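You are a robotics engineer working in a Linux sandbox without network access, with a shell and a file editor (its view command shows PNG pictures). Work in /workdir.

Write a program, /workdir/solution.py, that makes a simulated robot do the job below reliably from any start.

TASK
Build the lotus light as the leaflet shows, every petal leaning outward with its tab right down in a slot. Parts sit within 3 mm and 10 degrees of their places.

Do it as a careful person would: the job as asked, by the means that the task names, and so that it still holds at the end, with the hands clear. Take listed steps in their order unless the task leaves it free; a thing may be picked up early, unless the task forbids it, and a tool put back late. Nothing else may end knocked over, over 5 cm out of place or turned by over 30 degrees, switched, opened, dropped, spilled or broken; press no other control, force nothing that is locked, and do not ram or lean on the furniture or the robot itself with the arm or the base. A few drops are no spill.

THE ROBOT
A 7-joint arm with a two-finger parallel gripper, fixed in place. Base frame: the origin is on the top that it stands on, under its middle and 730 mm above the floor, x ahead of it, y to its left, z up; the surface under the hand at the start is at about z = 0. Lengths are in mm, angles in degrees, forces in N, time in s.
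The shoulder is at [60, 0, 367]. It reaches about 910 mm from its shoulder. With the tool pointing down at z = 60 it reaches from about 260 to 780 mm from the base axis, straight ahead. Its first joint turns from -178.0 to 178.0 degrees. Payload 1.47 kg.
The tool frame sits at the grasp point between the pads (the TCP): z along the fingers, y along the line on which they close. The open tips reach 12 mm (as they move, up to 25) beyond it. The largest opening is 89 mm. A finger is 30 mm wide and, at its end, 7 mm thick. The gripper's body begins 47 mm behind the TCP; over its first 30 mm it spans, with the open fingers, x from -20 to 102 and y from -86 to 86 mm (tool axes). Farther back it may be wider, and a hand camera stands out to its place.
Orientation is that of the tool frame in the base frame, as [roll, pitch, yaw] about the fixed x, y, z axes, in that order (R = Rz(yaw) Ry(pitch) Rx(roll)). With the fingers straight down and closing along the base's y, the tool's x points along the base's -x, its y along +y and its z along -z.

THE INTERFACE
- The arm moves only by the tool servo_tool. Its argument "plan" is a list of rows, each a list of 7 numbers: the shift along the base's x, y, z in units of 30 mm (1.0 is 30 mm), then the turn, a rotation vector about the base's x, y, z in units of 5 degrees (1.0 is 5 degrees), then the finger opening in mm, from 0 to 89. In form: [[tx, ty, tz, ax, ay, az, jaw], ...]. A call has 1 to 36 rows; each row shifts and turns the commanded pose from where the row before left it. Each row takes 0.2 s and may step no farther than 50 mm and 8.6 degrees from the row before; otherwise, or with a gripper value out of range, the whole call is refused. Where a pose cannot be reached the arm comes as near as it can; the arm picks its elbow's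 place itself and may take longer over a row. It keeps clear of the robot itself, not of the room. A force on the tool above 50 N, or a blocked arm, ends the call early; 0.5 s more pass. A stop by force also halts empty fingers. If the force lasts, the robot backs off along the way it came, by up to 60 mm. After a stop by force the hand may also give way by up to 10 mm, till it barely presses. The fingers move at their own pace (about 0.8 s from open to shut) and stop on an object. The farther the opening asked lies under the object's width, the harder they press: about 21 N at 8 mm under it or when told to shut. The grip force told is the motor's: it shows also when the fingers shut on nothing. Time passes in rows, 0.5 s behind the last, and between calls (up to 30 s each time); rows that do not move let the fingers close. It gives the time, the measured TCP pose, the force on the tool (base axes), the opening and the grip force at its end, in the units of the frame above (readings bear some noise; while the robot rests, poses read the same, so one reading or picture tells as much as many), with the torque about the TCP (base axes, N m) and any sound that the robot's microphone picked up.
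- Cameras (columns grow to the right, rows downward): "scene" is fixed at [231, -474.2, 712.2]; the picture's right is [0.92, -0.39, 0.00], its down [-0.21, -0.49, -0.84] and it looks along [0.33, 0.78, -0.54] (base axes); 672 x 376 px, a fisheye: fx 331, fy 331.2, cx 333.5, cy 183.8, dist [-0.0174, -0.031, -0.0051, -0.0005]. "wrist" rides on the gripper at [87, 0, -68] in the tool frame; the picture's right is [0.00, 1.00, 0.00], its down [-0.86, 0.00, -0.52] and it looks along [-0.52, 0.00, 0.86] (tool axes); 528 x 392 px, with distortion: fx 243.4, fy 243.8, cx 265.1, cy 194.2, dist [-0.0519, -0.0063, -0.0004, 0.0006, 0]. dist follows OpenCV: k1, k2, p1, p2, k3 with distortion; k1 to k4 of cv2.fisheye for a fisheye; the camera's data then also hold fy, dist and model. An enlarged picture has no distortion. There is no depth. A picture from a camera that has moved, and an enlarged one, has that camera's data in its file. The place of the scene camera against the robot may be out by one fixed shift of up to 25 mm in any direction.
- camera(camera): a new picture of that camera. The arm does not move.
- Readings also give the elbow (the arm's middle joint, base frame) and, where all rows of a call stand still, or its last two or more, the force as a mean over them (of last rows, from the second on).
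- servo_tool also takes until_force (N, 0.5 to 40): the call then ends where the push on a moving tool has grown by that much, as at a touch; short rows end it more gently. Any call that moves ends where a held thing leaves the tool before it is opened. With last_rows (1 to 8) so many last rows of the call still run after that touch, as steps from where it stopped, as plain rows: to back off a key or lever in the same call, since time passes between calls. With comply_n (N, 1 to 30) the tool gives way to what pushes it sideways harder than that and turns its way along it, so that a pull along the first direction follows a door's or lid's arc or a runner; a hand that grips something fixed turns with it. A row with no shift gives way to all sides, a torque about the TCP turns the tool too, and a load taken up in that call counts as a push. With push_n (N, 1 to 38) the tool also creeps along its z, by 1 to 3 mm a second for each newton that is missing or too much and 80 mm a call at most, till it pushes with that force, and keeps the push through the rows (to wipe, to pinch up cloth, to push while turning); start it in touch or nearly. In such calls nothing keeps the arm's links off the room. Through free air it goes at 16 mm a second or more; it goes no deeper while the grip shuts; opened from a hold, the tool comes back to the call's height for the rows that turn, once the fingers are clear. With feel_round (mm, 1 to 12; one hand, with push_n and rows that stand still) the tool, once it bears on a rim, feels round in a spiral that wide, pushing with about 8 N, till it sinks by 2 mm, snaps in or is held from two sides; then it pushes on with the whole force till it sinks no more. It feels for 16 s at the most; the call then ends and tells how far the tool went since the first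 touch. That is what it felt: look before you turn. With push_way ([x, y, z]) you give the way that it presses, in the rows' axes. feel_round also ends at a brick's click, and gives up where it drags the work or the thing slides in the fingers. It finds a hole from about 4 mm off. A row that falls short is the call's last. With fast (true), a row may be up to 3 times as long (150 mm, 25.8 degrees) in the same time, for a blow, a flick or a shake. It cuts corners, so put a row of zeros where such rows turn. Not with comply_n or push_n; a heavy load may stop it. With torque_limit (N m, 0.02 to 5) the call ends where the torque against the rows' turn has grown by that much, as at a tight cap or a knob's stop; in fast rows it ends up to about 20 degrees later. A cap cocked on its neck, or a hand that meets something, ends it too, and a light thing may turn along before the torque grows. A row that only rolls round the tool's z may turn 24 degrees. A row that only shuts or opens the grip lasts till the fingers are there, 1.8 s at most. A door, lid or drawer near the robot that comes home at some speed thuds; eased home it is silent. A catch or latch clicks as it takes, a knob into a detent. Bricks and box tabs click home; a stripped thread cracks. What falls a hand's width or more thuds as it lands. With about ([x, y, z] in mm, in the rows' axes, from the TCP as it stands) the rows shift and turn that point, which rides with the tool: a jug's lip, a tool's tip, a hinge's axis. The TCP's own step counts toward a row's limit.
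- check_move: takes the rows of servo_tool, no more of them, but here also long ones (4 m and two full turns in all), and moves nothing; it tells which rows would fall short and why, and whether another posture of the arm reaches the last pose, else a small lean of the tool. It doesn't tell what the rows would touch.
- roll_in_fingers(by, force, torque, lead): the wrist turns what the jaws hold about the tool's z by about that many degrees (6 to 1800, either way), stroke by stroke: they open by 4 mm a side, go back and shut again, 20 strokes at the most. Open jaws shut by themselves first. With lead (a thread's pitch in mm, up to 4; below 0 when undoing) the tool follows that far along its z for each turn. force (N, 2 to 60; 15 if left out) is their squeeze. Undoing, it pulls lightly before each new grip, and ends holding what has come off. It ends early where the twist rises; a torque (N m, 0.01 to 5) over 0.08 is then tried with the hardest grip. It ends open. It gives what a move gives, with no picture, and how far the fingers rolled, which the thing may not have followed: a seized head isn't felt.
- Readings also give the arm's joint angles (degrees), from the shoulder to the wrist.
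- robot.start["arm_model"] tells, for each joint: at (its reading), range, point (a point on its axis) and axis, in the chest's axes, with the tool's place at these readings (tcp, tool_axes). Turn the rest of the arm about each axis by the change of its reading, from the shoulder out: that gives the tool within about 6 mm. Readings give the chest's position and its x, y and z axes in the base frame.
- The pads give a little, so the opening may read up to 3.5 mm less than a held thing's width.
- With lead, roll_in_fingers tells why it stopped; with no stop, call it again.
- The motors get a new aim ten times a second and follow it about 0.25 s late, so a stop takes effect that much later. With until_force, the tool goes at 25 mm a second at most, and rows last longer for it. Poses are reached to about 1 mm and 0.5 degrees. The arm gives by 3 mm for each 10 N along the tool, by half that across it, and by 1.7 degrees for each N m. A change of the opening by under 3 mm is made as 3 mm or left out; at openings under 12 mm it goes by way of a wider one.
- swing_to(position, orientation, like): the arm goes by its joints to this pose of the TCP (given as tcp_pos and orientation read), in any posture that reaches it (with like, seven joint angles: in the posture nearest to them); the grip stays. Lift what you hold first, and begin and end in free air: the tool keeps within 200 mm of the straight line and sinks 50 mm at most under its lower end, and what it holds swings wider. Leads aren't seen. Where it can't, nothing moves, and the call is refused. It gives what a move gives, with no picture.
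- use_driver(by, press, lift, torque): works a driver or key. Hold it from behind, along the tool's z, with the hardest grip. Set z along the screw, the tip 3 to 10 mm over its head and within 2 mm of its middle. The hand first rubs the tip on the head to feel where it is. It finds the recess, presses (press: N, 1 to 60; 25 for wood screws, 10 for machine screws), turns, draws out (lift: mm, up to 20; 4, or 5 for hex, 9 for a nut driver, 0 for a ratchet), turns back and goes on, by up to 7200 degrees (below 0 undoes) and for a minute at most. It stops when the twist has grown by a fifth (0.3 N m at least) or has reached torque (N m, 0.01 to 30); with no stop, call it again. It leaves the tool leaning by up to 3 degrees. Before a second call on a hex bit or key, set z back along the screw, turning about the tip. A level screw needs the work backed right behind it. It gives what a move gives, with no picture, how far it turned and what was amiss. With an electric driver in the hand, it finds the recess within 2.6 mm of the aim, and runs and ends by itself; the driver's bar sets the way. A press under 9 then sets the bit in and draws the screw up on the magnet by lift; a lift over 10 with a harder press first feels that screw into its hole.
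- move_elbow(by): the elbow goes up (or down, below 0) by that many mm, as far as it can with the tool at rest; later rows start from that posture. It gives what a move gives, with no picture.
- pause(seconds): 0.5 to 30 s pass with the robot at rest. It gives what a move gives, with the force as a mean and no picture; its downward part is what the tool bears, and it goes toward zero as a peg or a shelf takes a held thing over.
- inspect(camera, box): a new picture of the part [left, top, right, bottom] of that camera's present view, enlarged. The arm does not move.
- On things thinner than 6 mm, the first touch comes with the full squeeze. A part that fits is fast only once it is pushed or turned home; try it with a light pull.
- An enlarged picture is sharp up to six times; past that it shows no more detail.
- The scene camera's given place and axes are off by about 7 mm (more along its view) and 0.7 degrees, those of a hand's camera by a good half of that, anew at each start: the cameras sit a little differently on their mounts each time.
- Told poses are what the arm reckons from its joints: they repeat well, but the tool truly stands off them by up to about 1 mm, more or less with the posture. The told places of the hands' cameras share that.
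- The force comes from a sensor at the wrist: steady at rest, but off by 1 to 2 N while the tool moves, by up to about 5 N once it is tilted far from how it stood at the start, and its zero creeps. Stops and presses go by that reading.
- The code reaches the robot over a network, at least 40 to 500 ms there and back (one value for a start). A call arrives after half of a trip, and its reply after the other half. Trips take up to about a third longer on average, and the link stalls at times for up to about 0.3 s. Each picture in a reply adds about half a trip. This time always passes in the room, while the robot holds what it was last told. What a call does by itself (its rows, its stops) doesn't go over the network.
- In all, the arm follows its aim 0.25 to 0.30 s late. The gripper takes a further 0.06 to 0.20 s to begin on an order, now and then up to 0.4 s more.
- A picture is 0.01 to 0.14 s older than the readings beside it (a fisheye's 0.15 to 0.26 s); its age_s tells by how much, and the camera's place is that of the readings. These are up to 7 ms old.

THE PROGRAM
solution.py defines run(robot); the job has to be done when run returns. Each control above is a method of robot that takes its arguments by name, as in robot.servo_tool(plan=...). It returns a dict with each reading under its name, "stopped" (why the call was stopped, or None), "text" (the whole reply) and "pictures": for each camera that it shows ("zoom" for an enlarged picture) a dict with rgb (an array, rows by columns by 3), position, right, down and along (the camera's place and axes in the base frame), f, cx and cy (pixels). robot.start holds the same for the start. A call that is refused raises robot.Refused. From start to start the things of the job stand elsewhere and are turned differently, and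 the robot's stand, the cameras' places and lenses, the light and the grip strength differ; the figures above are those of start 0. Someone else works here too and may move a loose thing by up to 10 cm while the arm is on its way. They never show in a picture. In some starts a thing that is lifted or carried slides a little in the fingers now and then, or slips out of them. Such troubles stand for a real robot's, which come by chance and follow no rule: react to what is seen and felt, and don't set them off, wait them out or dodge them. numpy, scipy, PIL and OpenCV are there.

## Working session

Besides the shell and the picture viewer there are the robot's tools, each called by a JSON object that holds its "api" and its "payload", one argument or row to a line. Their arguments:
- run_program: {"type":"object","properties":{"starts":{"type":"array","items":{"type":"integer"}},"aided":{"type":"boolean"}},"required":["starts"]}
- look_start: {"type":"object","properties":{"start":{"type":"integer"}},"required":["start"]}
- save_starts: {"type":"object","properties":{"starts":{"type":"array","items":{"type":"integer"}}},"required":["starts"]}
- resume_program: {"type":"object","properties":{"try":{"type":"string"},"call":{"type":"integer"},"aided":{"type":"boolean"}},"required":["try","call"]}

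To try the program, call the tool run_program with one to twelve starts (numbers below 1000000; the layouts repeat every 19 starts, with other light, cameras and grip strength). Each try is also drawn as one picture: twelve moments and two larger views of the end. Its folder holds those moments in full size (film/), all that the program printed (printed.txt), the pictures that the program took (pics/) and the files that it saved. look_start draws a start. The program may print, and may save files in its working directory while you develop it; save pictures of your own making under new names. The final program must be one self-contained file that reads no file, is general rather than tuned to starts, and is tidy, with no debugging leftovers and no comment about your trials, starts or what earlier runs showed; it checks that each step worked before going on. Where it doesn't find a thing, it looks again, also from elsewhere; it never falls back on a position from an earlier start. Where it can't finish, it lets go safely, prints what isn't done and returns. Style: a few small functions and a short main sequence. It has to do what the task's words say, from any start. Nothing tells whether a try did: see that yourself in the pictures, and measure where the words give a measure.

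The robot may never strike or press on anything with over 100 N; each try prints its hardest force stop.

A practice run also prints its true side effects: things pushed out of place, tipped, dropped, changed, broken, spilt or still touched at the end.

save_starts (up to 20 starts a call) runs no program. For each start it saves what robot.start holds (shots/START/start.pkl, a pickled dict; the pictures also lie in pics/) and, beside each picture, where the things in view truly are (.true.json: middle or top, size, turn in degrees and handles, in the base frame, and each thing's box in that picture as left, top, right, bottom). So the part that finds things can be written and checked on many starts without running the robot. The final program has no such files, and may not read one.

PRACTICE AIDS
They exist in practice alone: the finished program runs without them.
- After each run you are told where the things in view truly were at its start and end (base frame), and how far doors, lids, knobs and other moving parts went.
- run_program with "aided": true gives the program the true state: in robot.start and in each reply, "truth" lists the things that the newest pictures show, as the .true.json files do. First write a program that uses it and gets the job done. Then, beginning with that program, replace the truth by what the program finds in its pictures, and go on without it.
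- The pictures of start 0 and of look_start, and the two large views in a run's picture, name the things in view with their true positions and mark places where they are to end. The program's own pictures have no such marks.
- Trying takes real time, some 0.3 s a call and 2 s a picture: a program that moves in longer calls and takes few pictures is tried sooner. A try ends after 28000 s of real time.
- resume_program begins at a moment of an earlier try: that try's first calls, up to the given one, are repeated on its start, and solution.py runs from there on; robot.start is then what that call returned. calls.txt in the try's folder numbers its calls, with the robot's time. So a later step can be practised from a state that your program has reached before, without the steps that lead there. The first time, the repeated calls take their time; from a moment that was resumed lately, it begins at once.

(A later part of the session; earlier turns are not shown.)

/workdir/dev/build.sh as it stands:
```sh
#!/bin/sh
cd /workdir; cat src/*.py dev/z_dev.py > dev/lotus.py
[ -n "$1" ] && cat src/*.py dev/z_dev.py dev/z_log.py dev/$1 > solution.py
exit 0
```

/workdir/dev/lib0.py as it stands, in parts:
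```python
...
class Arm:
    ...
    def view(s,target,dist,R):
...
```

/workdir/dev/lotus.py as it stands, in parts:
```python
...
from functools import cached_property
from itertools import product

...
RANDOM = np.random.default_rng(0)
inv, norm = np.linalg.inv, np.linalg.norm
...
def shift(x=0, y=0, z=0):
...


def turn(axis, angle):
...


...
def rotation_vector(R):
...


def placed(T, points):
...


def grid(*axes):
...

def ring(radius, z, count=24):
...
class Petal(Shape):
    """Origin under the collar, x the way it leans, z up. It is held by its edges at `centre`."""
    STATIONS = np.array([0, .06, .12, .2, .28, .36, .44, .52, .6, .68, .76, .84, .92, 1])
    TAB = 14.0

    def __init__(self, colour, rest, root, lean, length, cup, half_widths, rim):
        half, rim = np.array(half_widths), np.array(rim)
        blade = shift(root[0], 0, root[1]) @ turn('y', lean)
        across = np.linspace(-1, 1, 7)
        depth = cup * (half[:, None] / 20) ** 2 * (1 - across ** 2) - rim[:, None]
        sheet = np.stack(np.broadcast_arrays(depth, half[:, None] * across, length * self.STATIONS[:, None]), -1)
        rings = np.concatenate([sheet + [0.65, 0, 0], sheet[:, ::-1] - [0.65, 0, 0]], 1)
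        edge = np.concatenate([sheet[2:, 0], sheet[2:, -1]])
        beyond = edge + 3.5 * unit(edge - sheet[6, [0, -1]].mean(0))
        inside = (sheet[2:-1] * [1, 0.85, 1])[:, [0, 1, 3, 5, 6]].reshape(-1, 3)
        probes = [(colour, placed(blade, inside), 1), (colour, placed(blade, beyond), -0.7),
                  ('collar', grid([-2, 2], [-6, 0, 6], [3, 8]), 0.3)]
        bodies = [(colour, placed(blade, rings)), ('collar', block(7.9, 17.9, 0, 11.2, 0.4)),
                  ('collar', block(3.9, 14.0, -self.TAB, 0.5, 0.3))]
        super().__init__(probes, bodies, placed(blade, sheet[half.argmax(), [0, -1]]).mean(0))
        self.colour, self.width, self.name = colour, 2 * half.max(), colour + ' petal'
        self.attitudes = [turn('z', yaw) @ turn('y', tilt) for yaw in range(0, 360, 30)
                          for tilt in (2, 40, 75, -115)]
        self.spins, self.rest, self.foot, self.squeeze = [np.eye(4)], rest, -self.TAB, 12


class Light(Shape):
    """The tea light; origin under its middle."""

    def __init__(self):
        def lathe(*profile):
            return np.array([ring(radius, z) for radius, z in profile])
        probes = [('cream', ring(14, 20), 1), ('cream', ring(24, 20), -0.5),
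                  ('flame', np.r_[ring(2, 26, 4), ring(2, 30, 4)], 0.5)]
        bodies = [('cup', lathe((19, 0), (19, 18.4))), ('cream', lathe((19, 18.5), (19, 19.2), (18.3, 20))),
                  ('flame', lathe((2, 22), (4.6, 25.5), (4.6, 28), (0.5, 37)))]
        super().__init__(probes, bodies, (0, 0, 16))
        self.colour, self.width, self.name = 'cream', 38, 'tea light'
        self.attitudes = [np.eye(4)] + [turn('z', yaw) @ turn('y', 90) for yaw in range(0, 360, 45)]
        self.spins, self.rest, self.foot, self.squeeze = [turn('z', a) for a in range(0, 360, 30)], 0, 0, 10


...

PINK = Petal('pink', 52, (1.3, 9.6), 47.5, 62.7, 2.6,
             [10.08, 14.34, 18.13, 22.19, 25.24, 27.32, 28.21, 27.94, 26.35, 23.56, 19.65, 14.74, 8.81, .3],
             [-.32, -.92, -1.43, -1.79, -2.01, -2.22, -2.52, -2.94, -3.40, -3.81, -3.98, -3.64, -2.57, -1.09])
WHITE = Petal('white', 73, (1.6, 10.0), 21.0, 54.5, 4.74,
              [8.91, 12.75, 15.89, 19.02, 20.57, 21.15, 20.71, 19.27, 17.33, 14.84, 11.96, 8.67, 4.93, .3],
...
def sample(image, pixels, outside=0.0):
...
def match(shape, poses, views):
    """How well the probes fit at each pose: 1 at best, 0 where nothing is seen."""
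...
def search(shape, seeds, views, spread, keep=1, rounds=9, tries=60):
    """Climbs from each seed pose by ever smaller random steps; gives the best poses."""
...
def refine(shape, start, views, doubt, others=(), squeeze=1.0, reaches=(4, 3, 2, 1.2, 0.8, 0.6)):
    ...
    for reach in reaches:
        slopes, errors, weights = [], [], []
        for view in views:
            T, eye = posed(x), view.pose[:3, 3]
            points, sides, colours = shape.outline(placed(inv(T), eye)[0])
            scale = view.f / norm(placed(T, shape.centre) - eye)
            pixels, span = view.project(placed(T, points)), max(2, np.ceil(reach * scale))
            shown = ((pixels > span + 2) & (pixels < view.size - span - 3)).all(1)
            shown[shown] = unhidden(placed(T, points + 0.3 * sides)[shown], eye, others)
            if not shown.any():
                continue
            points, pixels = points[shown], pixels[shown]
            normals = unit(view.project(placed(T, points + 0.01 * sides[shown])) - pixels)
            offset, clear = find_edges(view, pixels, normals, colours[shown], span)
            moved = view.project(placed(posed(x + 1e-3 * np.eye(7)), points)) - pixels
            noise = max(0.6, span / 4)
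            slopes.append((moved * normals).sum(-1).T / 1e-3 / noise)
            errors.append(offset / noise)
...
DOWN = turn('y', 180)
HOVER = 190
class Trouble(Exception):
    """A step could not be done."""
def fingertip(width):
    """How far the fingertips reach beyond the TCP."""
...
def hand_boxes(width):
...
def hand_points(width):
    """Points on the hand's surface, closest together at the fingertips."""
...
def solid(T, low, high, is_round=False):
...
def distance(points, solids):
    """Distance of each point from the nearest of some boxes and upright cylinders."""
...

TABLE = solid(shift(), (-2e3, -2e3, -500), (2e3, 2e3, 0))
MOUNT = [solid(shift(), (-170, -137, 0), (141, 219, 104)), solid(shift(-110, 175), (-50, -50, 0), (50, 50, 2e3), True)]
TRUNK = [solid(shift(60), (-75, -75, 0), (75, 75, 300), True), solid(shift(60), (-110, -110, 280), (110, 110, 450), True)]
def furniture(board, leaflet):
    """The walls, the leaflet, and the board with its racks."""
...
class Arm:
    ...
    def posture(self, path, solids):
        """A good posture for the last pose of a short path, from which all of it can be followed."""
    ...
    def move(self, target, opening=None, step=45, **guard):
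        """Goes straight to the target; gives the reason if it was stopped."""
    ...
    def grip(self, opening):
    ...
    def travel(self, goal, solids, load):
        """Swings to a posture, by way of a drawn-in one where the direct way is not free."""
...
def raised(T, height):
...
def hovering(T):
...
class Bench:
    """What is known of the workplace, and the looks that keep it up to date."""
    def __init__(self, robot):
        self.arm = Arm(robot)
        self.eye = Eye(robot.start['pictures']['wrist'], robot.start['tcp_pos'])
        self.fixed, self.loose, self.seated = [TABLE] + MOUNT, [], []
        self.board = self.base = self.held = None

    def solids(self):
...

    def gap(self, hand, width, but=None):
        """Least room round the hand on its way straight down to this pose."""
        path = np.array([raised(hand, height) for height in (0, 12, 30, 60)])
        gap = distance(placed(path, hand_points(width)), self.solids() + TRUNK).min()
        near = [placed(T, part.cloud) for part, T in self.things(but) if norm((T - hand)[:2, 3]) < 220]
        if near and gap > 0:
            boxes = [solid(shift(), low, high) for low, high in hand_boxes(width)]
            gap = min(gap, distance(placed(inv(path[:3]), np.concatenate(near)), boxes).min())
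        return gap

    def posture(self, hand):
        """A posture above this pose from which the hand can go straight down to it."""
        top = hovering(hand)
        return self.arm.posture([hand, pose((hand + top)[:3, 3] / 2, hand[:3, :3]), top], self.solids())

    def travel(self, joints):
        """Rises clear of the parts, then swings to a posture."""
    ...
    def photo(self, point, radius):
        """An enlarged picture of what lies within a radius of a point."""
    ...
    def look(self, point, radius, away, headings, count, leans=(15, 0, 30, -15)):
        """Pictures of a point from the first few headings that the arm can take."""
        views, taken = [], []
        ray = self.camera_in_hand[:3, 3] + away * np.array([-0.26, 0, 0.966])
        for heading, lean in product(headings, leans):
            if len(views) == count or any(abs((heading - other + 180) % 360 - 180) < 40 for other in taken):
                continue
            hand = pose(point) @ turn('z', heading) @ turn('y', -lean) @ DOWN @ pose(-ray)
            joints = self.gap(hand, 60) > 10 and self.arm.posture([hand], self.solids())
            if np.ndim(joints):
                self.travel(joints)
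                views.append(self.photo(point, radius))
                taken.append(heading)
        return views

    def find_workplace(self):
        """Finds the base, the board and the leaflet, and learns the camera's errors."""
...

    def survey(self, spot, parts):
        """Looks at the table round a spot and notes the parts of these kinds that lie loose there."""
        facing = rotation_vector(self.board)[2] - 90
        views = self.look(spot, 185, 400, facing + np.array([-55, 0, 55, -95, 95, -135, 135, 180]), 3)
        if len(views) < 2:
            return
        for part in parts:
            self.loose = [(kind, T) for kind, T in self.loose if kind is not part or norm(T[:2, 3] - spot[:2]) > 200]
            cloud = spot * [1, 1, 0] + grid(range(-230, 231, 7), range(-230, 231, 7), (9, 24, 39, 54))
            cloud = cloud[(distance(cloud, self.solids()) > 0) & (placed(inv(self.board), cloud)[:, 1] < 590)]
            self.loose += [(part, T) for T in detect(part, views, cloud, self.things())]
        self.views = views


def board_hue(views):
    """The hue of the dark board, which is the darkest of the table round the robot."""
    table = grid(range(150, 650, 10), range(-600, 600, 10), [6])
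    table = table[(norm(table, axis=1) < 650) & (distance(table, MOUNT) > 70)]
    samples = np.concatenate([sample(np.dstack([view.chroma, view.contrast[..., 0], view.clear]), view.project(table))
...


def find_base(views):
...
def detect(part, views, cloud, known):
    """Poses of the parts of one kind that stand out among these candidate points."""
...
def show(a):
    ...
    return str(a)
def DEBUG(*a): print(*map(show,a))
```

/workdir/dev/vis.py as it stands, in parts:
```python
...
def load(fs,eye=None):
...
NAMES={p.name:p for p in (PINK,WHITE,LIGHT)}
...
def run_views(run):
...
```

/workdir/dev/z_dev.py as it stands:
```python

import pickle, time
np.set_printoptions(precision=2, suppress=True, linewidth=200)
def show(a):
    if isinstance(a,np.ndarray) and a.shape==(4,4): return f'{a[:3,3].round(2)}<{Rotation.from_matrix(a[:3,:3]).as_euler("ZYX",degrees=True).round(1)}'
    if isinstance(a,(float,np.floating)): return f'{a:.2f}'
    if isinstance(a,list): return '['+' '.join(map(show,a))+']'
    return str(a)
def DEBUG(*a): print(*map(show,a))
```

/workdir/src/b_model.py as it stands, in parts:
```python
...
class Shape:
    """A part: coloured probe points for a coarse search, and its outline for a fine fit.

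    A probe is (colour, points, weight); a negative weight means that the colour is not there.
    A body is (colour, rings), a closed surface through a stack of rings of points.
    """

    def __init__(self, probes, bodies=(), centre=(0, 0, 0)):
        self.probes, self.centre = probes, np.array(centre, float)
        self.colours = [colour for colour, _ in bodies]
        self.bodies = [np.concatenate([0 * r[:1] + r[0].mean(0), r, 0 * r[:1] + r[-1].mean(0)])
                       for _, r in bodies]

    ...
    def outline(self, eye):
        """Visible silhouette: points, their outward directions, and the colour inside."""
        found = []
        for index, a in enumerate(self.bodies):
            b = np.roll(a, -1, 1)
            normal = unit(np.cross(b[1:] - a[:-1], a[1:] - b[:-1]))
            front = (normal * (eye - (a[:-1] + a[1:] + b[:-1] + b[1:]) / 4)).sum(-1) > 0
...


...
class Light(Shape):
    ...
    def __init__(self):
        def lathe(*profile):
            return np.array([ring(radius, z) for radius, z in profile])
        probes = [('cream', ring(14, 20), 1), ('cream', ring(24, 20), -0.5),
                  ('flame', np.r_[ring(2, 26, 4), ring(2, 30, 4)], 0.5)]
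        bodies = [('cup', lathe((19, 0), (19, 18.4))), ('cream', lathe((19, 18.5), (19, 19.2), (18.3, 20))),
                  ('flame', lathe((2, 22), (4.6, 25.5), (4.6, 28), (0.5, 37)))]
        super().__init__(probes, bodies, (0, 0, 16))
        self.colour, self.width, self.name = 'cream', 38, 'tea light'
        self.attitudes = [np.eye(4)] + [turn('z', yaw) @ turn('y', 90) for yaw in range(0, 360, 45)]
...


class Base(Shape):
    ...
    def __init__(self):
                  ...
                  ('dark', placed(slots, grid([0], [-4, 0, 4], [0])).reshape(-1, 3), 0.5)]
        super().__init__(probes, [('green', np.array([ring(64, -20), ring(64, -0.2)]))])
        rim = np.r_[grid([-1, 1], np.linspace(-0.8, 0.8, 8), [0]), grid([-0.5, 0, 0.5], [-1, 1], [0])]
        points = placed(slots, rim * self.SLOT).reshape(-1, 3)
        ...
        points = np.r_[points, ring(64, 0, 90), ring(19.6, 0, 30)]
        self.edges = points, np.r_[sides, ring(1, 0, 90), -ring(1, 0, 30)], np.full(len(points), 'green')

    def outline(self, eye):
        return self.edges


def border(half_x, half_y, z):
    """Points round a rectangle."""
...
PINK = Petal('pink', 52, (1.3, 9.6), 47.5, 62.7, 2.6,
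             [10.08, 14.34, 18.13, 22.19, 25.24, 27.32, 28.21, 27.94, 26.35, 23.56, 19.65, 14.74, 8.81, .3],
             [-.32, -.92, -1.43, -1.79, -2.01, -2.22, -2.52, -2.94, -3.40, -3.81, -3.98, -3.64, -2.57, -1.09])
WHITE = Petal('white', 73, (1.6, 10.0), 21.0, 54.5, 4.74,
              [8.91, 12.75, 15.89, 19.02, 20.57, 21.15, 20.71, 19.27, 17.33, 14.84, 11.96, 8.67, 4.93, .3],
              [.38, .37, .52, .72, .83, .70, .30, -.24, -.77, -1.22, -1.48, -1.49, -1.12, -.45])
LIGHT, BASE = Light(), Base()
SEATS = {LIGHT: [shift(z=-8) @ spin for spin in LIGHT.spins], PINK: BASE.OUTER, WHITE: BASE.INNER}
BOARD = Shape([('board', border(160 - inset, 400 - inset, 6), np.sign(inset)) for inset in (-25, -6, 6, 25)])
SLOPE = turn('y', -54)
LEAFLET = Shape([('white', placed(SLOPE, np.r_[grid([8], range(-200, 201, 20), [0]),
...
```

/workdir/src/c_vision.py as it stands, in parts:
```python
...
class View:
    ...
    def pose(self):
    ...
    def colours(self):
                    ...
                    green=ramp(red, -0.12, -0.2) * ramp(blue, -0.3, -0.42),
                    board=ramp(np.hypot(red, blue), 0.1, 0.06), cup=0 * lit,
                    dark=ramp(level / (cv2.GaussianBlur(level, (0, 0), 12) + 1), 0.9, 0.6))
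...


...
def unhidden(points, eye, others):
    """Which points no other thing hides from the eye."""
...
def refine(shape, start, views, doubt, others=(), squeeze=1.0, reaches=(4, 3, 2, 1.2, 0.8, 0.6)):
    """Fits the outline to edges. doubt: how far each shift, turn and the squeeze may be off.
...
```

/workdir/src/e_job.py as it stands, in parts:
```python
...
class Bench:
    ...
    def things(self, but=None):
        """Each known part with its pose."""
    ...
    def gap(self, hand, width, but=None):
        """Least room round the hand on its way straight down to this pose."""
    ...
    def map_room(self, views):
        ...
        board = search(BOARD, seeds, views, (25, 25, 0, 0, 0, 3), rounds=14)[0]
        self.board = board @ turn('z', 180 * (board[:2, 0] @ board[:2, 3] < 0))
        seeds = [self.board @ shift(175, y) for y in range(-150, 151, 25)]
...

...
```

View /tmp/m1.png

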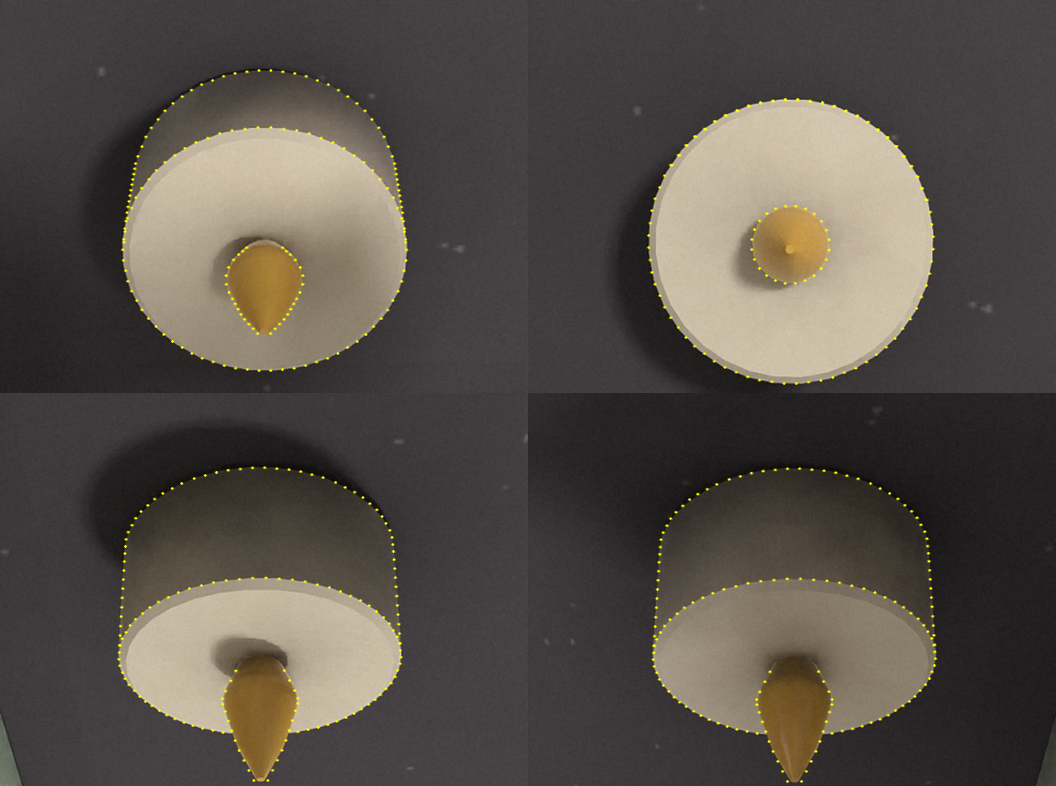

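```bash
cd /workdir; python - <<'E'
import re
p='src/b_model.py'; s=open(p).read()
s=s.replace("""        probes = [('cream', ring(14, 20), 1), ('cream', ring(24, 20), -0.5),
                  ('flame', np.r_[ring(2, 26, 4), ring(2, 30, 4)], 0.5)]
        bodies = [('cup', lathe((19, 0), (19, 18.4))), ('cream', lathe((19, 18.5), (19, 19.2), (18.3, 20))),
                  ('flame', lathe((2, 22), (4.6, 25.5), (4.6, 28), (0.5, 37)))]
""","""        probes = [('cream', ring(14, 19), 1), ('cream', ring(24, 19), -0.5),
                  ('flame', np.r_[ring(2, 24, 4), ring(2, 29, 4)], 0.7)]
        bodies = [('cup', lathe((18.5, 0), (19, 0.5), (19, 16))), ('cream', lathe((19, 18.2), (18, 19.2))),
                  ('flame', lathe((3, 19.4), (4.9, 24.5), (3.2, 30.8), (0.6, 37)))]
""").replace("'cream', 38, 'tea light'","'flame', 38, 'tea light'")
s=s.replace("""    A body is (colour, rings), a closed surface through a stack of rings of points.
    \"\"\"

    def __init__(self, probes, bodies=(), centre=(0, 0, 0)):
        self.probes, self.centre = probes, np.array(centre, float)
""","""    A body is (colour, rings), a closed surface through a stack of rings of points.
    A flat thing has fixed edges (points, outward directions, colours) for its outline.
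    \"\"\"

    def __init__(self, probes, bodies=(), centre=(0, 0, 0), edges=None):
        self.probes, self.centre, self.edges = probes, np.array(centre, float), edges
""").replace("""        found = []
        for index, a in enumerate(self.bodies):
            b = np.roll(a, -1, 1)
            normal""","""        if self.edges:
            return self.edges
        found = []
        for index, a in enumerate(self.bodies):
            b = np.roll(a, -1, 1)
            normal""")
s=s.replace("""        super().__init__(probes, [('green', np.array([ring(64, -20), ring(64, -0.2)]))])
        rim =""","""        rim =""").replace("""        self.edges = points, np.r_[sides, ring(1, 0, 90), -ring(1, 0, 30)], np.full(len(points), 'green')

    def outline(self, eye):
        return self.edges
""","""        edges = points, np.r_[sides, ring(1, 0, 90), -ring(1, 0, 30)], np.full(len(points), 'green')
        super().__init__(probes, [('green', np.array([ring(64, -20), ring(64, -0.2)]))], edges=edges)
""")
s=s.replace("""BOARD = Shape([('board', border(160 - inset, 400 - inset, 6), np.sign(inset)) for inset in (-25, -6, 6, 25)])
""","""BOARD = Shape([('board', border(160 - inset, 400 - inset, 6), np.sign(inset)) for inset in (-25, -6, 6, 25)],
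              edges=(border(160, 400, 4), np.trunc(border(1, 1, 0)), np.full(64, 'board')))
""")
open(p,'w').write(s)
p='src/e_job.py'; s=open(p).read()
s=s.replace("""        self.board = board @ turn('z', 180""","""        board = refine(BOARD, board, views, (10, 10, 0, 0, 0, 2), reaches=(16, 12, 8, 5))[0]
        self.board = board @ turn('z', 180""")
open(p,'w').write(s)
p='src/c_vision.py'; s=open(p).read()
s=s.replace("cup=0 * lit,","cup=0.5 * lit,")
open(p,'w').write(s)
E
dev/build.sh; cat > dev/t5.py <<'E'
from vis import *
vs=run_views('013'); st=pickle.load(open('runs/013_start4/state.pkl','rb'))
print(show(st['board']), show(refine(BOARD,st['board'],vs[:3],(10,10,0,0,0,2),reaches=(16,12,8,5))[0]))
class B(Bench):
    def __init__(s): s.fixed=[TABLE,solid(shift(),(-2e3,-2e3,-5),(2e3,2e3,6))]; s.base=shift(400,0,26); s.loose=[]; s.seated=[]
b=B()
def G(part,phi,dx,depth,flip=0): return pose(part.centre)@turn('y',-phi)@DOWN@turn('z',180*flip)@shift(-dx,0,depth-fingertip(part.width-8))
cam=np.array([87,0,-68.])
for part,seated in ((PINK,[(LIGHT,shift(z=-8))]+[(PINK,s) for s in BASE.OUTER[1:]]),(WHITE,[(LIGHT,shift(z=-8))]+[(PINK,s) for s in BASE.OUTER]),(WHITE,[(LIGHT,shift(z=-8))]+[(PINK,s) for s in BASE.OUTER]+[(WHITE,s) for s in BASE.INNER[1:]])):
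    b.seated=seated; seat=b.base@SEATS[part][0]; print(part.name,len(seated),part.centre)
    for phi in range(-40,51,10):
        H=seat@G(part,phi,0,8); e=placed(raised(H,16),cam)[0]; vis=unhidden(placed(seat,grid([-2.2,2.2],[-7,-3,0,3,7],[0])),e,b.things()).mean()
        print(phi,'vis',vis,'ray',round(np.degrees(np.arctan2(norm((e-seat[:3,3])[:2]),e[2]-26))),np.array([[b.gap(seat@G(part,phi,dx,d),part.width+4) for dx in (-8,0,8)] for d in (4,8,12)]).round(1).tolist())
b.seated=[]; b.base=None
for part,z,th in ((PINK,16.2,52),(WHITE,10.8,73),(WHITE,8.5,79)):
    T=shift(400,0,z)@turn('y',th); print(part.name,th,placed(T,part.centre),placed(T,part.cloud)[:,2].min())
    for phi in range(-10,61,10): print(phi,np.array([[b.gap(T@G(part,phi,dx,d),part.width+6) for dx in (-8,0,8,12)] for d in (4,8)]).round(1).tolist())
E
python dev/t5.py
```

```text
[258.82 196.27   0.  ]<[45.7  0.   0. ] [264.7  193.24   0.  ]<[45.3  0.  -0. ]
pink petal 5 [23.34  0.   26.38]
-40 vis 1.0 ray 4 [[21.3, 21.5, 21.5], [18.9, 19.1, 19.2], [16.5, 16.3, 16.2]]
-30 vis 1.0 ray 4 [[19.9, 19.9, 19.9], [18.3, 18.3, 18.3], [16.0, 15.9, 15.8]]
-20 vis 1.0 ray 11 [[18.3, 18.3, 19.9], [16.6, 16.6, 19.4], [15.1, 16.6, 17.0]]
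-10 vis 1.0 ray 19 [[16.2, 17.7, 21.1], [14.6, 17.7, 19.9], [13.9, 16.7, 16.6]]
0 vis 1.0 ray 27 [[15.1, 18.4, 19.5], [15.1, 16.8, 19.0], [14.6, 14.6, 16.5]]
10 vis 1.0 ray 35 [[15.1, 16.5, 17.8], [14.3, 14.3, 17.8], [12.2, 12.2, 15.4]]
20 vis 1.0 ray 44 [[14.2, 14.2, 16.1], [12.2, 12.2, 16.1], [9.1, 10.3, 14.5]]
30 vis 1.0 ray 53 [[5.7, 10.7, 14.0], [5.2, 9.3, 14.0], [3.9, 8.9, 13.2]]
40 vis 0.6 ray 63 [[-8.7, -2.8, 2.4], [-9.3, -4.1, 1.3], [-10.2, -5.2, -0.1]]
50 vis 0.0 ray 73 [[-2.6, -4.2, -5.2], [-2.1, -6.1, -7.7], [-5.2, -4.4, -9.7]]
white petal 6 [ 7.98  0.   28.57]
-40 vis 1.0 ray 2 [[7.6, 3.4, -1.7], [5.6, 1.8, -2.2], [3.2, -0.3, -3.5]]
-30 vis 1.0 ray 9 [[8.1, 3.9, 0.3], [5.7, 2.4, -2.1], [3.4, 0.4, -2.3]]
-20 vis 1.0 ray 16 [[8.4, 5.0, 1.3], [6.5, 3.4, -0.1], [3.8, 1.4, -2.1]]
-10 vis 1.0 ray 24 [[8.9, 6.0, 2.8], [6.4, 3.6, 0.4], [4.4, 1.8, -1.0]]
0 vis 1.0 ray 32 [[9.3, 7.6, 4.6], [7.6, 5.5, 2.4], [5.1, 2.8, 0.3]]
10 vis 1.0 ray 39 [[9.6, 9.5, 6.7], [8.4, 6.8, 4.5], [5.4, 4.1, 2.0]]
20 vis 0.9 ray 47 [[9.7, 11.6, 9.2], [7.6, 7.6, 7.3], [4.2, 4.5, 4.5]]
30 vis 0.2 ray 56 [[-8.5, -5.8, 1.8], [-12.5, -5.9, 1.3], [-13.8, -6.2, 0.5]]
40 vis 0.0 ray 65 [[-24.7, -23.2, -15.2], [-25.0, -22.6, -15.2], [-24.5, -21.8, -15.2]]
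50 vis 0.0 ray 74 [[-24.9, -24.9, -24.7], [-24.7, -24.7, -24.7], [-25.0, -25.0, -24.4]]
white petal 10 [ 7.98  0.   28.57]
-40 vis 1.0 ray 2 [[2.4, 2.4, -1.7], [1.2, 1.2, -2.2], [-0.3, -0.3, -3.5]]
-30 vis 1.0 ray 9 [[1.7, 1.7, 0.3], [0.3, 1.2, -2.1], [-1.1, 0.3, -2.3]]
-20 vis 1.0 ray 16 [[1.4, 1.6, 1.3], [-0.3, 0.3, -0.1], [-2.3, 0.1, -2.1]]
-10 vis 1.0 ray 24 [[0.4, 1.3, 1.3], [-1.0, 0.3, 0.4], [-2.5, -0.6, -1.0]]
0 vis 1.0 ray 32 [[0.1, 0.4, 1.4], [-1.4, -0.2, 1.4], [-2.7, -0.9, 0.3]]
10 vis 1.0 ray 39 [[-0.6, -0.6, 1.6], [-2.3, -1.9, 1.6], [-3.3, -3.1, 1.6]]
20 vis 0.9 ray 47 [[-1.1, -1.1, 0.7], [-2.6, -2.2, 0.1], [-4.3, -3.6, -0.4]]
30 vis 0.2 ray 56 [[-8.5, -5.8, -1.1], [-12.5, -5.9, -2.9], [-13.8, -6.2, -3.7]]
40 vis 0.0 ray 65 [[-24.7, -23.2, -15.2], [-25.0, -22.6, -15.2], [-24.5, -21.8, -15.2]]
50 vis 0.0 ray 74 [[-24.9, -24.9, -24.7], [-24.7, -24.7, -24.7], [-25.0, -25.0, -24.4]]
pink petal 52 [[435.16   0.    14.05]] 6.1069871603071135
-10 [[0.7, -4.7, -7.4, -10.9], [-1.1, -5.0, -9.3, -12.8]]
0 [[1.2, -5.1, -5.4, -8.5], [-1.2, -4.5, -7.8, -11.0]]
10 [[2.0, -3.4, -4.8, -5.4], [-1.0, -4.6, -5.7, -8.4]]
20 [[2.8, -1.4, -5.4, -5.3], [-0.5, -4.8, -4.9, -5.3]]
30 [[3.9, 0.9, -2.1, -3.6], [0.2, -2.8, -5.2, -5.1]]
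40 [[5.1, 3.4, 1.7, 0.9], [1.2, -0.5, -2.2, -3.0]]
50 [[6.3, 6.1, 5.8, 5.6], [2.3, 2.1, 1.8, 1.6]]
60 [[3.3, 4.5, 5.6, 6.1], [-0.6, 0.5, 1.6, 2.2]]
white petal 73 [[429.65   0.    11.52]] 4.881898133372438
-10 [[-28.8, -36.8, -44.7, -48.7], [-29.3, -37.3, -45.2, -49.2]]
0 [[-9.8, -17.5, -25.1, -28.9], [-11.0, -18.6, -26.3, -30.1]]
10 [[-2.3, -5.0, -10.5, -14.1], [-4.1, -5.2, -12.4, -15.9]]
20 [[-2.0, -5.2, -8.7, -11.9], [-4.4, -4.7, -11.1, -14.3]]
30 [[-1.4, -4.2, -6.3, -9.0], [-4.3, -4.8, -9.2, -12.0]]
40 [[-0.6, -5.0, -5.1, -5.5], [-4.0, -4.8, -6.7, -8.9]]
50 [[0.3, -2.8, -5.1, -5.0], [-3.4, -5.0, -5.1, -5.2]]
60 [[1.4, -0.4, -2.2, -3.1], [-2.5, -4.3, -5.2, -5.2]]
white petal 79 [[429.57   0.     6.12]] -2.1072781876427094
-10 [[-45.1, -53.1, -61.1, -65.1], [-45.2, -53.2, -61.2, -65.2]]
0 [[-26.8, -34.6, -42.5, -46.4], [-27.5, -35.4, -43.2, -47.1]]
10 [[-7.4, -14.9, -22.3, -26.1], [-8.8, -16.3, -23.8, -27.5]]
20 [[-4.3, -8.4, -15.3, -18.7], [-4.9, -10.5, -17.4, -20.8]]
30 [[-4.2, -7.2, -13.2, -16.3], [-5.3, -9.8, -15.9, -18.9]]
40 [[-4.5, -5.6, -10.6, -13.1], [-4.7, -8.7, -13.7, -16.2]]
50 [[-5.3, -5.2, -7.4, -9.4], [-5.4, -7.0, -10.9, -12.9]]
60 [[-4.7, -5.0, -4.9, -5.2], [-5.1, -5.0, -7.6, -8.9]]
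```

```bash
cd /workdir; python - <<'E'
p='src/b_model.py'; s=open(p).read()
s=s.replace("""    TAB = 14.0

    def __init__(self, colour, rest, root, lean, length, cup, half_widths, rim):
""","""    count, sunk, soft, spins = 5, 14, True, [np.eye(4)]
    attitudes = [turn('z', yaw) @ turn('y', tilt) for yaw in range(0, 360, 30) for tilt in (2, 40, 75, -115)]

    def __init__(self, colour, rest, leans, root, lean, length, cup, half_widths, rim):
""").replace("-self.TAB, 0.5, 0.3","-self.sunk, 0.5, 0.3").replace("""        self.attitudes = [turn('z', yaw) @ turn('y', tilt) for yaw in range(0, 360, 30)
                          for tilt in (2, 40, 75, -115)]
        self.spins, self.rest, self.foot, self.squeeze = [np.eye(4)], rest, -self.TAB, 12
""","""        self.rests, self.leans = (rest, 35, 10), leans
""").replace("""    \"\"\"The tea light; origin under its middle.\"\"\"
""","""    \"\"\"The tea light; origin under its middle.\"\"\"
    colour, width, name, rests, leans = 'flame', 38, 'tea light', (0,), range(-45, 46, 15)
    count, sunk, soft, spins = 1, 8, False, [turn('z', yaw) for yaw in range(0, 360, 30)]
    attitudes = [np.eye(4)] + [turn('z', yaw) @ turn('y', 90) for yaw in range(0, 360, 45)]
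""").replace("""        self.colour, self.width, self.name = 'flame', 38, 'tea light'
        self.attitudes = [np.eye(4)] + [turn('z', yaw) @ turn('y', 90) for yaw in range(0, 360, 45)]
        self.spins, self.rest, self.foot, self.squeeze = [turn('z', a) for a in range(0, 360, 30)], 0, 0, 10
""","").replace("Petal('pink', 52, ","Petal('pink', 52, range(-25, 31, 5), ").replace("Petal('white', 73, ","Petal('white', 73, range(-25, 21, 5), ")
open(p,'w').write(s)

p='src/c_vision.py'; s=open(p).read()
s=s.replace("""            shown[shown] = unhidden(placed(T, points + 0.3 * sides)[shown], eye, others)
""","""            shown &= (sample(view.clear, pixels) > 0.5) | (norm(placed(T, points) - eye, axis=1) < 135)
            shown[shown] = unhidden(placed(T, points + 0.3 * sides)[shown], eye, others)
""")
open(p,'w').write(s)

p='src/d_arm.py'; s=open(p).read()
s=s.replace("""TABLE = solid(""","""def clearance(poses, points, solids):
    \"\"\"For poses close to each other: how far the points placed by each keep from the solids (12 at most).\"\"\"
    near = points[distance(placed(poses.mean(0), points), solids) < 24]
    return distance(placed(poses, near), solids).min(-1, initial=12)


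TABLE = solid(""")
s+='''

def lean(hand):
    return np.degrees(np.arccos(np.clip(-hand[2, 2], -1, 1)))
'''
open(p,'w').write(s)

p='src/e_job.py'; s=open(p).read()
a=s.index("    def gap(self, hand"); b=s.index("    def posture(self, hand)")
s=s[:a]+'''    def free_seats(self, part):
        """The empty seats for a part, those far from the robot first."""
        free = [seat for seat in SEATS[part] if all(norm((seat - taken)[:3, 3]) > 5 for _, taken in self.seated)]
        return sorted(free, key=lambda seat: -round(norm((self.base @ seat)[:2, 3])))

    def gap(self, hands, width, but=None):
        """Least room round the hand on its way straight down to each of some nearby poses."""
        points, boxes = hand_points(width), [solid(shift(), *box) for box in hand_boxes(width)]
        near = [placed(T, part.cloud) for part, T in self.things(but) if norm((T - hands[0])[:2, 3]) < 230]
        near, gap = np.concatenate(near + [np.zeros((0, 3))]), np.full(len(hands), np.inf)
        for height in (0, 10, 22, 36, 60):
            if gap.max() > 0:
                above = raised(hands, height)
                gap = np.min([gap, clearance(above, points, self.solids() + TRUNK), clearance(inv(above), near, boxes)], 0)
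        return gap

'''+s[b:]
s=s.replace("self.gap(hand, 60) > 10 and","self.gap(hand[None], 60)[0] > 10 and")
a=s.index("    def survey(self"); b=s.index("def board_hue")
s=s[:a]+'''    def survey(self, spot):
        """Looks at the table round a spot and notes what lies there."""
        spot, facing = np.r_[spot[:2], 25], rotation_vector(self.board)[2] - 90
        views = self.look(spot, 185, 400, facing + np.array([-55, 0, 55, -95, 95, -135, 135, 180]), 3)
        self.loose = [(part, T) for part, T in self.loose if norm(T[:2, 3] - spot[:2]) > 170]
        if len(views) < 2:
            return
        if norm(spot - self.base[:3, 3]) < 60:
            self.review(views)
        cloud = spot + grid(range(-230, 231, 7), range(-230, 231, 7), range(-16, 45, 15))
        cloud = cloud[(distance(cloud, self.solids()) > 0) & (placed(inv(self.board), cloud)[:, 1] < 590)]
        for part in SEATS:
            self.loose += [(part, T) for T in detect(part, views, cloud, self.things())]
        DEBUG('survey', spot, [[p.name, inv(self.board) @ T] for p, T in self.loose])

    def review(self, views):
        """Finds the base anew, and which of its seats are properly filled."""
        if not self.track_base(views):
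            seeds = [find_base(views)]
            if seeds[0] is None:
                raise Trouble('the lotus base was lost from view')
            seeds = [seeds[0] @ turn('z', yaw) for yaw in range(0, 72, 6)]
            fits = [refine(BASE, T, views, (5, 5, 0.5, 0, 0, 4)) for T in search(BASE, seeds, views, (3, 3, 0, 0, 0, 2), 4)]
            self.base = max(fits, key=lambda fit: fit[1])[0]
        seats = [(LIGHT, SEATS[LIGHT][0])] + [(part, seat) for part in (PINK, WHITE) for seat in SEATS[part]]
        self.seated = [(part, seat) for part, seat in seats if match(part, self.base @ seat, views) > 0.2]
        self.seated = [(part, seat) for part, seat in self.seated if self.sits(part, seat, views)]

    def track_base(self, views):
        """Corrects the base's pose; tells whether it was seen about where it was."""
        others = self.things() + ([(self.held[0], self.arm.pose @ self.held[1])] if self.held else [])
        T, quality = refine(BASE, self.base, views, (1.5, 1.5, 0.4, 0.1, 0.1, 1), others)
        DEBUG('  base', inv(self.base) @ T, quality)
        if quality > 0.5:
            self.base = T
        return quality > 0.5

    def sits(self, part, seat, views):
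        """Whether the pictures show a part right down in its seat."""
        home = self.base @ seat
        others = [(BASE, self.base)] + [(kind, T) for kind, T in self.things() if norm((T - home)[:3, 3]) > 5]
        fits = [refine(part, raised(home, height), views, (0.7, 0.7, 2, 2, 3, 2), others) for height in (0, 5)]
        T, quality = max(fits, key=lambda fit: fit[1])
        off = inv(home) @ T
        DEBUG('  sits', part.name, off, quality)
        return quality > 0.45 and norm(off[:3, 3]) < 1.8 and norm(rotation_vector(off)) < 7

    def measure_held(self, view):
        """Corrects where the held part is in the hand."""
        part, before = self.held
        squeeze, others = min(1, (self.arm.width + 1) / part.width), [(BASE, self.base)] + self.things()

        def fit(starts):
            doubt = (0.7, 0.7, 0.7, 2, 4, 2, 0.04 * part.soft)
            return max((refine(part, T, [view], doubt, others, squeeze if part.soft else 1) for T in starts),
                       key=lambda fit: fit[1])
        T, quality = fit([view.hand @ before])
        if quality < 0.65:
            pivots = [view.hand @ before @ pivot(part, angle) for angle in range(-40, 41, 8)]
            T, quality = fit([T, *pivots, *search(part, pivots, [view], (4, 1, 4, 3, 6, 3), keep=3)])
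        DEBUG('  held', inv(view.hand @ before) @ T, quality, self.arm.width, self.arm.reading['finger_force'])
        if quality < 0.4:
            raise Trouble(f'the {part.name} could not be made out in the fingers')
        self.held = part, inv(view.hand) @ T


def pivot(part, angle):
    """A turn of a part about the line between the points where it is held."""
    return pose(part.centre) @ turn('y', angle) @ pose(-part.centre)


'''+s[b:]
open(p,'w').write(s)
E
cat > src/f_plan.py <<'E'


# ---------------------------------------------------------------- choosing a grasp

PAD_SPOTS = grid((-12, -8.5, -5, 0, 6), (3, 4.5, 6, 9))


def ways(bench, thing, goals, attitudes):
    """Grasps that leave the hand room where a part lies and at one of the goals, each with its merit.

    attitudes: (cost, turn of the hand about the part's centre) pairs to choose from.
    """
    def worth(gap):
        return np.where(gap > 0.6, 0.35 * np.log(gap.clip(0.6, 5)), -np.inf)

    (part, T), (side, depth) = thing, PAD_SPOTS.T
    hold = np.log(depth) + 0.5 * np.log(np.minimum(15.5 - np.abs(side), 9))
    offsets = DOWN @ pose(np.c_[-side, 0 * side, depth - fingertip(part.width)])
    options = [(cost + (lean(T @ attitude @ DOWN) / 50) ** 2 + 0.3 * bench.setbacks * RANDOM.random(), attitude)
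               for cost, attitude in attitudes if lean(T @ attitude @ DOWN) < 63]
    for cost, attitude in sorted(options, key=lambda option: option[0]):
        grasps = pose(part.centre) @ attitude @ offsets
        merit = hold - cost + worth(bench.gap(T @ grasps, part.width + 6, thing))
        if np.isinf(merit.max()) or bench.posture(T @ grasps[merit.argmax()]) is None:
            continue
        for goal in goals:
            if lean(goal @ grasps[0]) < 78:
                total = merit + worth(bench.gap(goal @ grasps, part.width - 4, thing))
                if np.isfinite(total.max()) and bench.posture(goal @ grasps[total.argmax()]) is not None:
                    yield total.max(), grasps[total.argmax()]
                    break


def ways_to_seat(bench, thing):
    """Grasps that let the camera watch the part go into its seat."""
    part = thing[0]
    attitudes = [(((angle + 5) / 32) ** 2, spin @ turn('y', -angle)) for spin in part.spins for angle in part.leans]
    return ways(bench, thing, [bench.base @ seat for seat in bench.free_seats(part)], attitudes)


def ways_to_rest(bench, thing):
    """Any grasps by which the part can be laid down handier."""
    attitudes = [(0, spin @ turn('y', angle) @ turn('z', flip))
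                 for spin in thing[0].spins for angle in range(0, 360, 10) for flip in (0, 180)]
    return ways(bench, thing, resting_poses(bench, thing[0]), attitudes)


def resting_poses(bench, part):
    """Poses just above free places on the board, where the part comes to lie handy for its seat."""
    def above(place, tilt):
        T = place @ turn('y', tilt) @ pose(-part.centre)
        return raised(T, 9 - placed(T, part.cloud)[:, 2].min())

    def handy(place):
        taken = [placed(T, kind.centre)[0] for kind, T in bench.things()]
        return (all(norm(other - place[:3, 3]) > 85 for other in taken)
                and distance(place[:3, 3] + ring(50, 10), bench.solids()).min() > 0
                and any(ways_to_seat(bench, (part, raised(above(place, part.rests[0]), -3)))))

    spots = placed(bench.board, grid(range(-100, 101, 50), (-165, -120, -60, 0, 60, 120, 185), [0]))
    spots = sorted(spots, key=lambda spot: abs(norm(spot) - 430))
    places = [pose(spot) @ turn('z', np.degrees(np.arctan2(spot[1], spot[0])) + yaw)
              for spot in spots for yaw in (90, -90, 135, -135, 45, -45)]
    places = list(islice(filter(handy, places), 4))
    return [above(place, tilt) for tilt in part.rests for place in places]


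def choose(bench, part):
    """The next part of this kind to pick up, upright ones first, and the grasp for it."""
    things = sorted((thing for thing in bench.loose if thing[0] is part),
                    key=lambda thing: round(-3 * thing[1][2, 2]) + 0.3 * bench.setbacks * RANDOM.random())
    for planner, thing in product((ways_to_seat, ways_to_rest), things):
        options = list(islice(planner(bench, thing), 4))
        if options:
            return thing, max(options, key=lambda option: option[0])[1]
    raise Trouble(f'no way was found to take hold of a {part.name}')
E
cat > src/g_steps.py <<'E'


# ---------------------------------------------------------------- the steps of the job

def find(bench, part):
    """Looks for a loose part, first where the kit keeps it, then all over the table."""
    kept = {LIGHT: (60, -60), PINK: (-5, 310), WHITE: (-5, -280)}[part]
    elsewhere = sorted(product((-180, 40), (-440, -220, 220, 440)), key=lambda spot: norm(np.subtract(spot, kept)))
    for x, y in [kept, inv(bench.board)[:2] @ bench.base[:, 3], *elsewhere, (-180, 0), (140, 0)]:
        if any(kind is part for kind, _ in bench.loose):
            return
        bench.survey(placed(bench.board, (x, y, 0))[0])
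    raise Trouble(f'no {part.name} was found')


def squeeze(bench, opening, target, **guard):
    """Changes the opening on the way to a target; a held part follows the tips, which reach out as they close."""
    arm, (part, in_hand) = bench.arm, bench.held
    before = fingertip(min(arm.width, part.width))
    arm.move(target, opening, **guard)
    bench.held = part, shift(z=part.soft * (fingertip(min(arm.width, part.width)) - before)) @ in_hand


def check_held(bench):
    part = bench.held[0]
    DEBUG('  grip', bench.arm.opening, bench.arm.width, bench.arm.reading['finger_force'])
    if bench.arm.reading['finger_force'] < 0.8:
        bench.held = None
        raise Trouble(f'the {part.name} is not in the fingers')


def pick(bench, thing, grasp):
    """Takes a part from above, after two looks to see that it still lies there."""
    arm, (part, T) = bench.arm, thing
    joints = bench.posture(T @ grasp)
    if joints is None:
        raise Trouble(f'the {part.name} is out of reach')
    bench.travel(joints)
    views, others = [], bench.things(thing) + [(BASE, bench.base)]
    for height in (HOVER - (T @ grasp)[2, 3], 45):
        arm.move(raised(T @ grasp, height), part.width + 6)
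        views.append(bench.photo(placed(T, part.centre)[0], 48))
        T, quality = refine(part, T, views, (1, 1, 0.7, 2, 2, 2), others)
        DEBUG('  seen', inv(thing[1]) @ T, quality)
        if quality < 0.5:
            raise Trouble(f'the {part.name} is no longer where it was')
    arm.move(T @ grasp, until_force=3)
    if norm((arm.pose - T @ grasp)[:3, 3]) > 2.5:
        raise Trouble(f'the fingers met something on the way to the {part.name}')
    bench.loose = [other for other in bench.loose if other is not thing]
    bench.held = part, inv(arm.pose) @ T
    squeeze(bench, part.width - 6, arm.aim)
    DEBUG('  closed', arm.width, arm.reading['finger_force'], arm.reading['force'])
    arm.move(raised(arm.aim, 20), step=8)
    squeeze(bench, part.width - 12, arm.aim)
    check_held(bench)
    arm.move(hovering(arm.aim))
    check_held(bench)
    bench.measure_held(bench.photo(placed(arm.pose @ bench.held[1], (0, 0, 10))[0], 42))


def carry(bench, goals):
    """Brings the held part above the first goal that the hand has room at; gives its number."""
    part, in_hand = bench.held
    for index, goal in enumerate(goals):
        hand = goal @ inv(in_hand)
        joints = bench.posture(hand) if lean(hand) < 80 and bench.gap(hand[None], part.width - 8)[0] > 0 else None
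        if joints is not None:
            bench.travel(joints)
            check_held(bench)
            return index
    return None


def release(bench):
    arm, part = bench.arm, bench.held[0]
    arm.grip(part.width + 4)
    bench.held = None
    arm.move(raised(arm.aim, 40), step=12)


def enter(bench, seat, views):
    """Lines the held part up over its seat by eye and dips it in; tells whether it went in."""
    arm, part = bench.arm, bench.held[0]
    mouth = seat @ shift(z=part.sunk * (part is LIGHT))
    for height in (14, 3, -4):
        hand = raised(bench.base @ seat, part.sunk + height) @ inv(bench.held[1])
        arm.move(hand, **({'until_force': 2.5} if height < 10 else {}))
        check_held(bench)
        views = views[:1] + [bench.photo(placed(bench.base @ mouth, (4, 0, 22))[0], 45)]
        bench.measure_held(views[1])
        bench.track_base(views)
        off = inv(bench.base @ seat) @ arm.pose @ bench.held[1]
        DEBUG('  enter', height, off, 'tip', placed(off, (0, 0, -14 * part.soft))[0], arm.reading['force'])
    return off[2, 3] < part.sunk - 2 and norm(off[:2, 3]) < 2.5


def insert(bench, seat):
    """Puts the held part right down into the seat below it, lets go and checks it."""
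    arm, part = bench.arm, bench.held[0]
    views = [bench.photo(bench.base[:3, 3], 85)]
    if not bench.track_base(views):
        raise Trouble('the base is no longer where it was')
    for _ in range(4):
        if enter(bench, seat, views):
            break
        arm.move(raised(arm.aim, 10))
    else:
        raise Trouble(f'the {part.name} did not go into its seat')
    arm.move(raised(bench.base @ seat, -1.5) @ inv(bench.held[1]), step=4, until_force=3)
    DEBUG('  home', inv(bench.base @ seat) @ arm.pose @ bench.held[1], arm.reading['force'], arm.width, arm.reading['finger_force'])
    release(bench)
    views = [bench.photo(placed(bench.base @ seat, (4, 0, 22))[0], 55)]
    bench.seated.append((part, seat))
    if not (bench.track_base(views) and bench.sits(part, seat, views)):
        bench.seated.pop()
        raise Trouble(f'the {part.name} does not sit right')


def lay_down(bench):
    """Lays the held part on a free place of the board."""
    arm, part = bench.arm, bench.held[0]
    goals = resting_poses(bench, part)
    index = carry(bench, goals)
    if index is None:
        raise Trouble(f'no place was found to lay the {part.name} down')
    hand = goals[index] @ inv(bench.held[1])
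    arm.move(raised(hand, 25))
    arm.move(hand, until_force=3)
    release(bench)
    bench.survey(goals[index][:3, 3])


def place(bench):
    """Seats the held part if the camera can watch it go in; else lays it down for a better grasp."""
    part, in_hand = bench.held
    angle = np.degrees(np.arctan2(in_hand[0, 2], -in_hand[2, 2]))
    watched = not part.soft or in_hand[1, 1] > 0.9 and part.leans[0] - 8 < angle < part.leans[-1] + 6
    seats = bench.free_seats(part) if watched and bench.setbacks % 3 < 2 else []
    index = carry(bench, [bench.base @ seat for seat in seats])
    DEBUG('place', part.name, angle, watched, index)
    if index is None:
        lay_down(bench)
    else:
        insert(bench, seats[index])
        bench.setbacks = 0


def recover(bench):
    """After a mishap: frees the hand and looks afresh at what lies below it."""
    arm, spot = bench.arm, bench.arm.pose[:3, 3]
    bench.setbacks += 1
    if bench.held is None and arm.opening < 48:
        arm.grip(48)
    bench.survey(bench.base[:3, 3] if norm((spot - bench.base[:3, 3])[:2]) < 110 else spot)


def missing(bench):
    return [part for part in SEATS for _ in range(part.count - sum(kind is part for kind, _ in bench.seated))]


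def build(bench):
    """Seats part after part in the leaflet's order, until a last look shows them all in place."""
    step = None
    for _ in range(60):
        try:
            if step:
                step, _ = None, recover(bench)
            if not missing(bench):
                bench.survey(bench.base[:3, 3])
            if not missing(bench) or bench.setbacks > 8:
                return
            if bench.held is None:
                find(bench, missing(bench)[0])
                thing, grasp = choose(bench, missing(bench)[0])
                DEBUG('PICK', thing[0].name, inv(bench.board) @ thing[1], 'grasp', inv(grasp) @ pose(thing[0].centre) @ DOWN, 'lean', lean(thing[1] @ grasp), time.process_time())
                pick(bench, thing, grasp)
            place(bench)
        except Trouble as trouble:
            print(f'Looking again: {trouble}.')
            step = recover


def run(robot):
    bench = Bench(robot)
    try:
        bench.find_workplace()
        build(bench)
        if bench.held:
            lay_down(bench)
    except Trouble as trouble:
        print(f'Stopped: {trouble}.')
    bench.arm.move(hovering(bench.arm.aim))
    left = ', '.join(part.name for part in missing(bench))
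    print(f'Not in place: {left}.' if left else 'The lotus light is built.')
E
sed -i 's/^from itertools import product/from itertools import islice, product/' src/a_geom.py
sed -i 's/        self.board = self.base = self.held = None/        self.board = self.base = self.held = None\n        self.setbacks = 0/' src/e_job.py
cat > dev/z_full.py <<'E'
_fw=Bench.find_workplace
def fw(b):
    _fw(b); DEBUG('base',b.base,'board',b.board,'leaflet',inv(b.board)@b.leaflet,'mount',b.eye.mount,'grey',b.eye.grey,'rms',np.sqrt(np.mean(b.cal[:-7]**2))*2,b.cal[-7:])
    pickle.dump(dict(base=b.base,board=b.board,leaflet=b.leaflet,start={k:v for k,v in b.arm.robot.start.items()}),open('state.pkl','wb'))
Bench.find_workplace=fw
E
python - <<'E'
p='/workdir/dev/z_dev.py'; s=open(p).read()
s=s.replace("def DEBUG(*a): print(*map(show,a))","""LOG=[None]
def DEBUG(*a): print(*map(show,a),file=LOG[0],flush=True)""")
open(p,'w').write(s)
p='/workdir/dev/z_log.py'; s=open(p).read()
s="LOG[0]=open('log.txt','w')\n_print=print\ndef print(*a,**k):\n    _print(*a,**k)\n    if not k: _print('!!',*a,file=LOG[0],flush=True)\n"+s
open(p,'w').write(s)
E
dev/build.sh z_full.py
cat > dev/t6.py <<'E'
from vis import *
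import lotus
st=pickle.load(open('runs/013_start4/state.pkl','rb'))
class R: start=st['start']
b=Bench(R); b.base=st['base']; b.board=shift(264.7,193.3)@turn('z',45.3); b.fixed=[TABLE]+MOUNT+furniture(b.board,st['leaflet']); b.loose=[(NAMES[n],T) for n,T in st['loose']]
while missing(b):
    t=time.time(); part=missing(b)[0]; thing,g=choose(b,part); b.loose=[o for o in b.loose if o is not thing]
    ih=inv(g); ang_=np.degrees(np.arctan2(ih[0,2],-ih[2,2]))
    seats=[s for s in b.free_seats(part) if b.gap((b.base@s@g)[None],part.width-8)[0]>0 and b.posture(b.base@s@g) is not None]
    DEBUG(part.name,inv(b.board)@thing[1],'B in hand',placed(ih,part.centre)[0],'phi',ang_,ih[1,1],'lean',lean(thing[1]@g),'gap',b.gap((thing[1]@g)[None],part.width+6),len(seats),time.time()-t,b.posture(thing[1]@g))
    b.seated.append((part,(seats or b.free_seats(part))[0]))
E
python dev/t6.py
```

```text
tea light [ 88.34 -72.34   5.52]<[-44.5  -1.3  -1.1] B in hand [-5.    0.   18.06] phi -0.00 -0.87 lean 1.70 gap [9.25] 2 0.73 [ 35.72  -3.05  -2.12 145.9   -2.93  36.75   5.18]
pink petal [-98.43 371.13  22.37]<[-88.9   2.4   0.8] B in hand [-5.   0.  12.5] phi 5.00 1.00 lean 7.45 gap [11.25] 4 0.37 [ 74.26  20.37  37.48 118.5  164.76 -39.   164.21]
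pink petal [ -8.62 371.47  22.52]<[-89.1   2.1   0.1] B in hand [-5.   0.  12.5] phi 5.00 1.00 lean 7.11 gap [12.] 3 0.31 [ 79.91   3.76  15.4  139.56   6.8   31.53 -46.57]
pink petal [ 37.24 260.72  21.2 ]<[-89.2   0.4   0.7] B in hand [-5.   0.  12.5] phi 5.00 1.00 lean 5.44 gap [12.] 2 0.44 [ 77.68  -2.82   2.38 146.63   7.76  32.81 -62.42]
pink petal [ 88.09 347.05  16.2 ]<[-24.2  51.8   0.8] B in hand [-12.    0.   15.5] phi -10.00 1.00 lean 41.79 gap [1.93] 2 0.56 [  40.99   45.25   38.74   90.92    7.7    76.24 -127.61]Traceback (most recent call last):
  File "/workdir/dev/t6.py", line 7, in <module>
    t=time.time(); part=missing(b)[0]; thing,g=choose(b,part); b.loose=[o for o in b.loose if o is not thing]
                                               ~~~~~~^^^^^^^^
  File "/workdir/dev/lotus.py", line 930, in choose
    raise Trouble(f'no way was found to take hold of a {part.name}')
lotus.Trouble: no way was found to take hold of a pink petal
```

```bash
cd /workdir; sed -i 's/angle = np.degrees(np.arctan2(in_hand\[0, 2\], -in_hand\[2, 2\]))/angle = np.degrees(np.arctan2(-in_hand[0, 2], -in_hand[2, 2]))/' src/g_steps.py; sed -i 's/arctan2(ih\[0,2\]/arctan2(-ih[0,2]/' dev/t6.py; dev/build.sh z_full.py
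```

```text
(no output)
```

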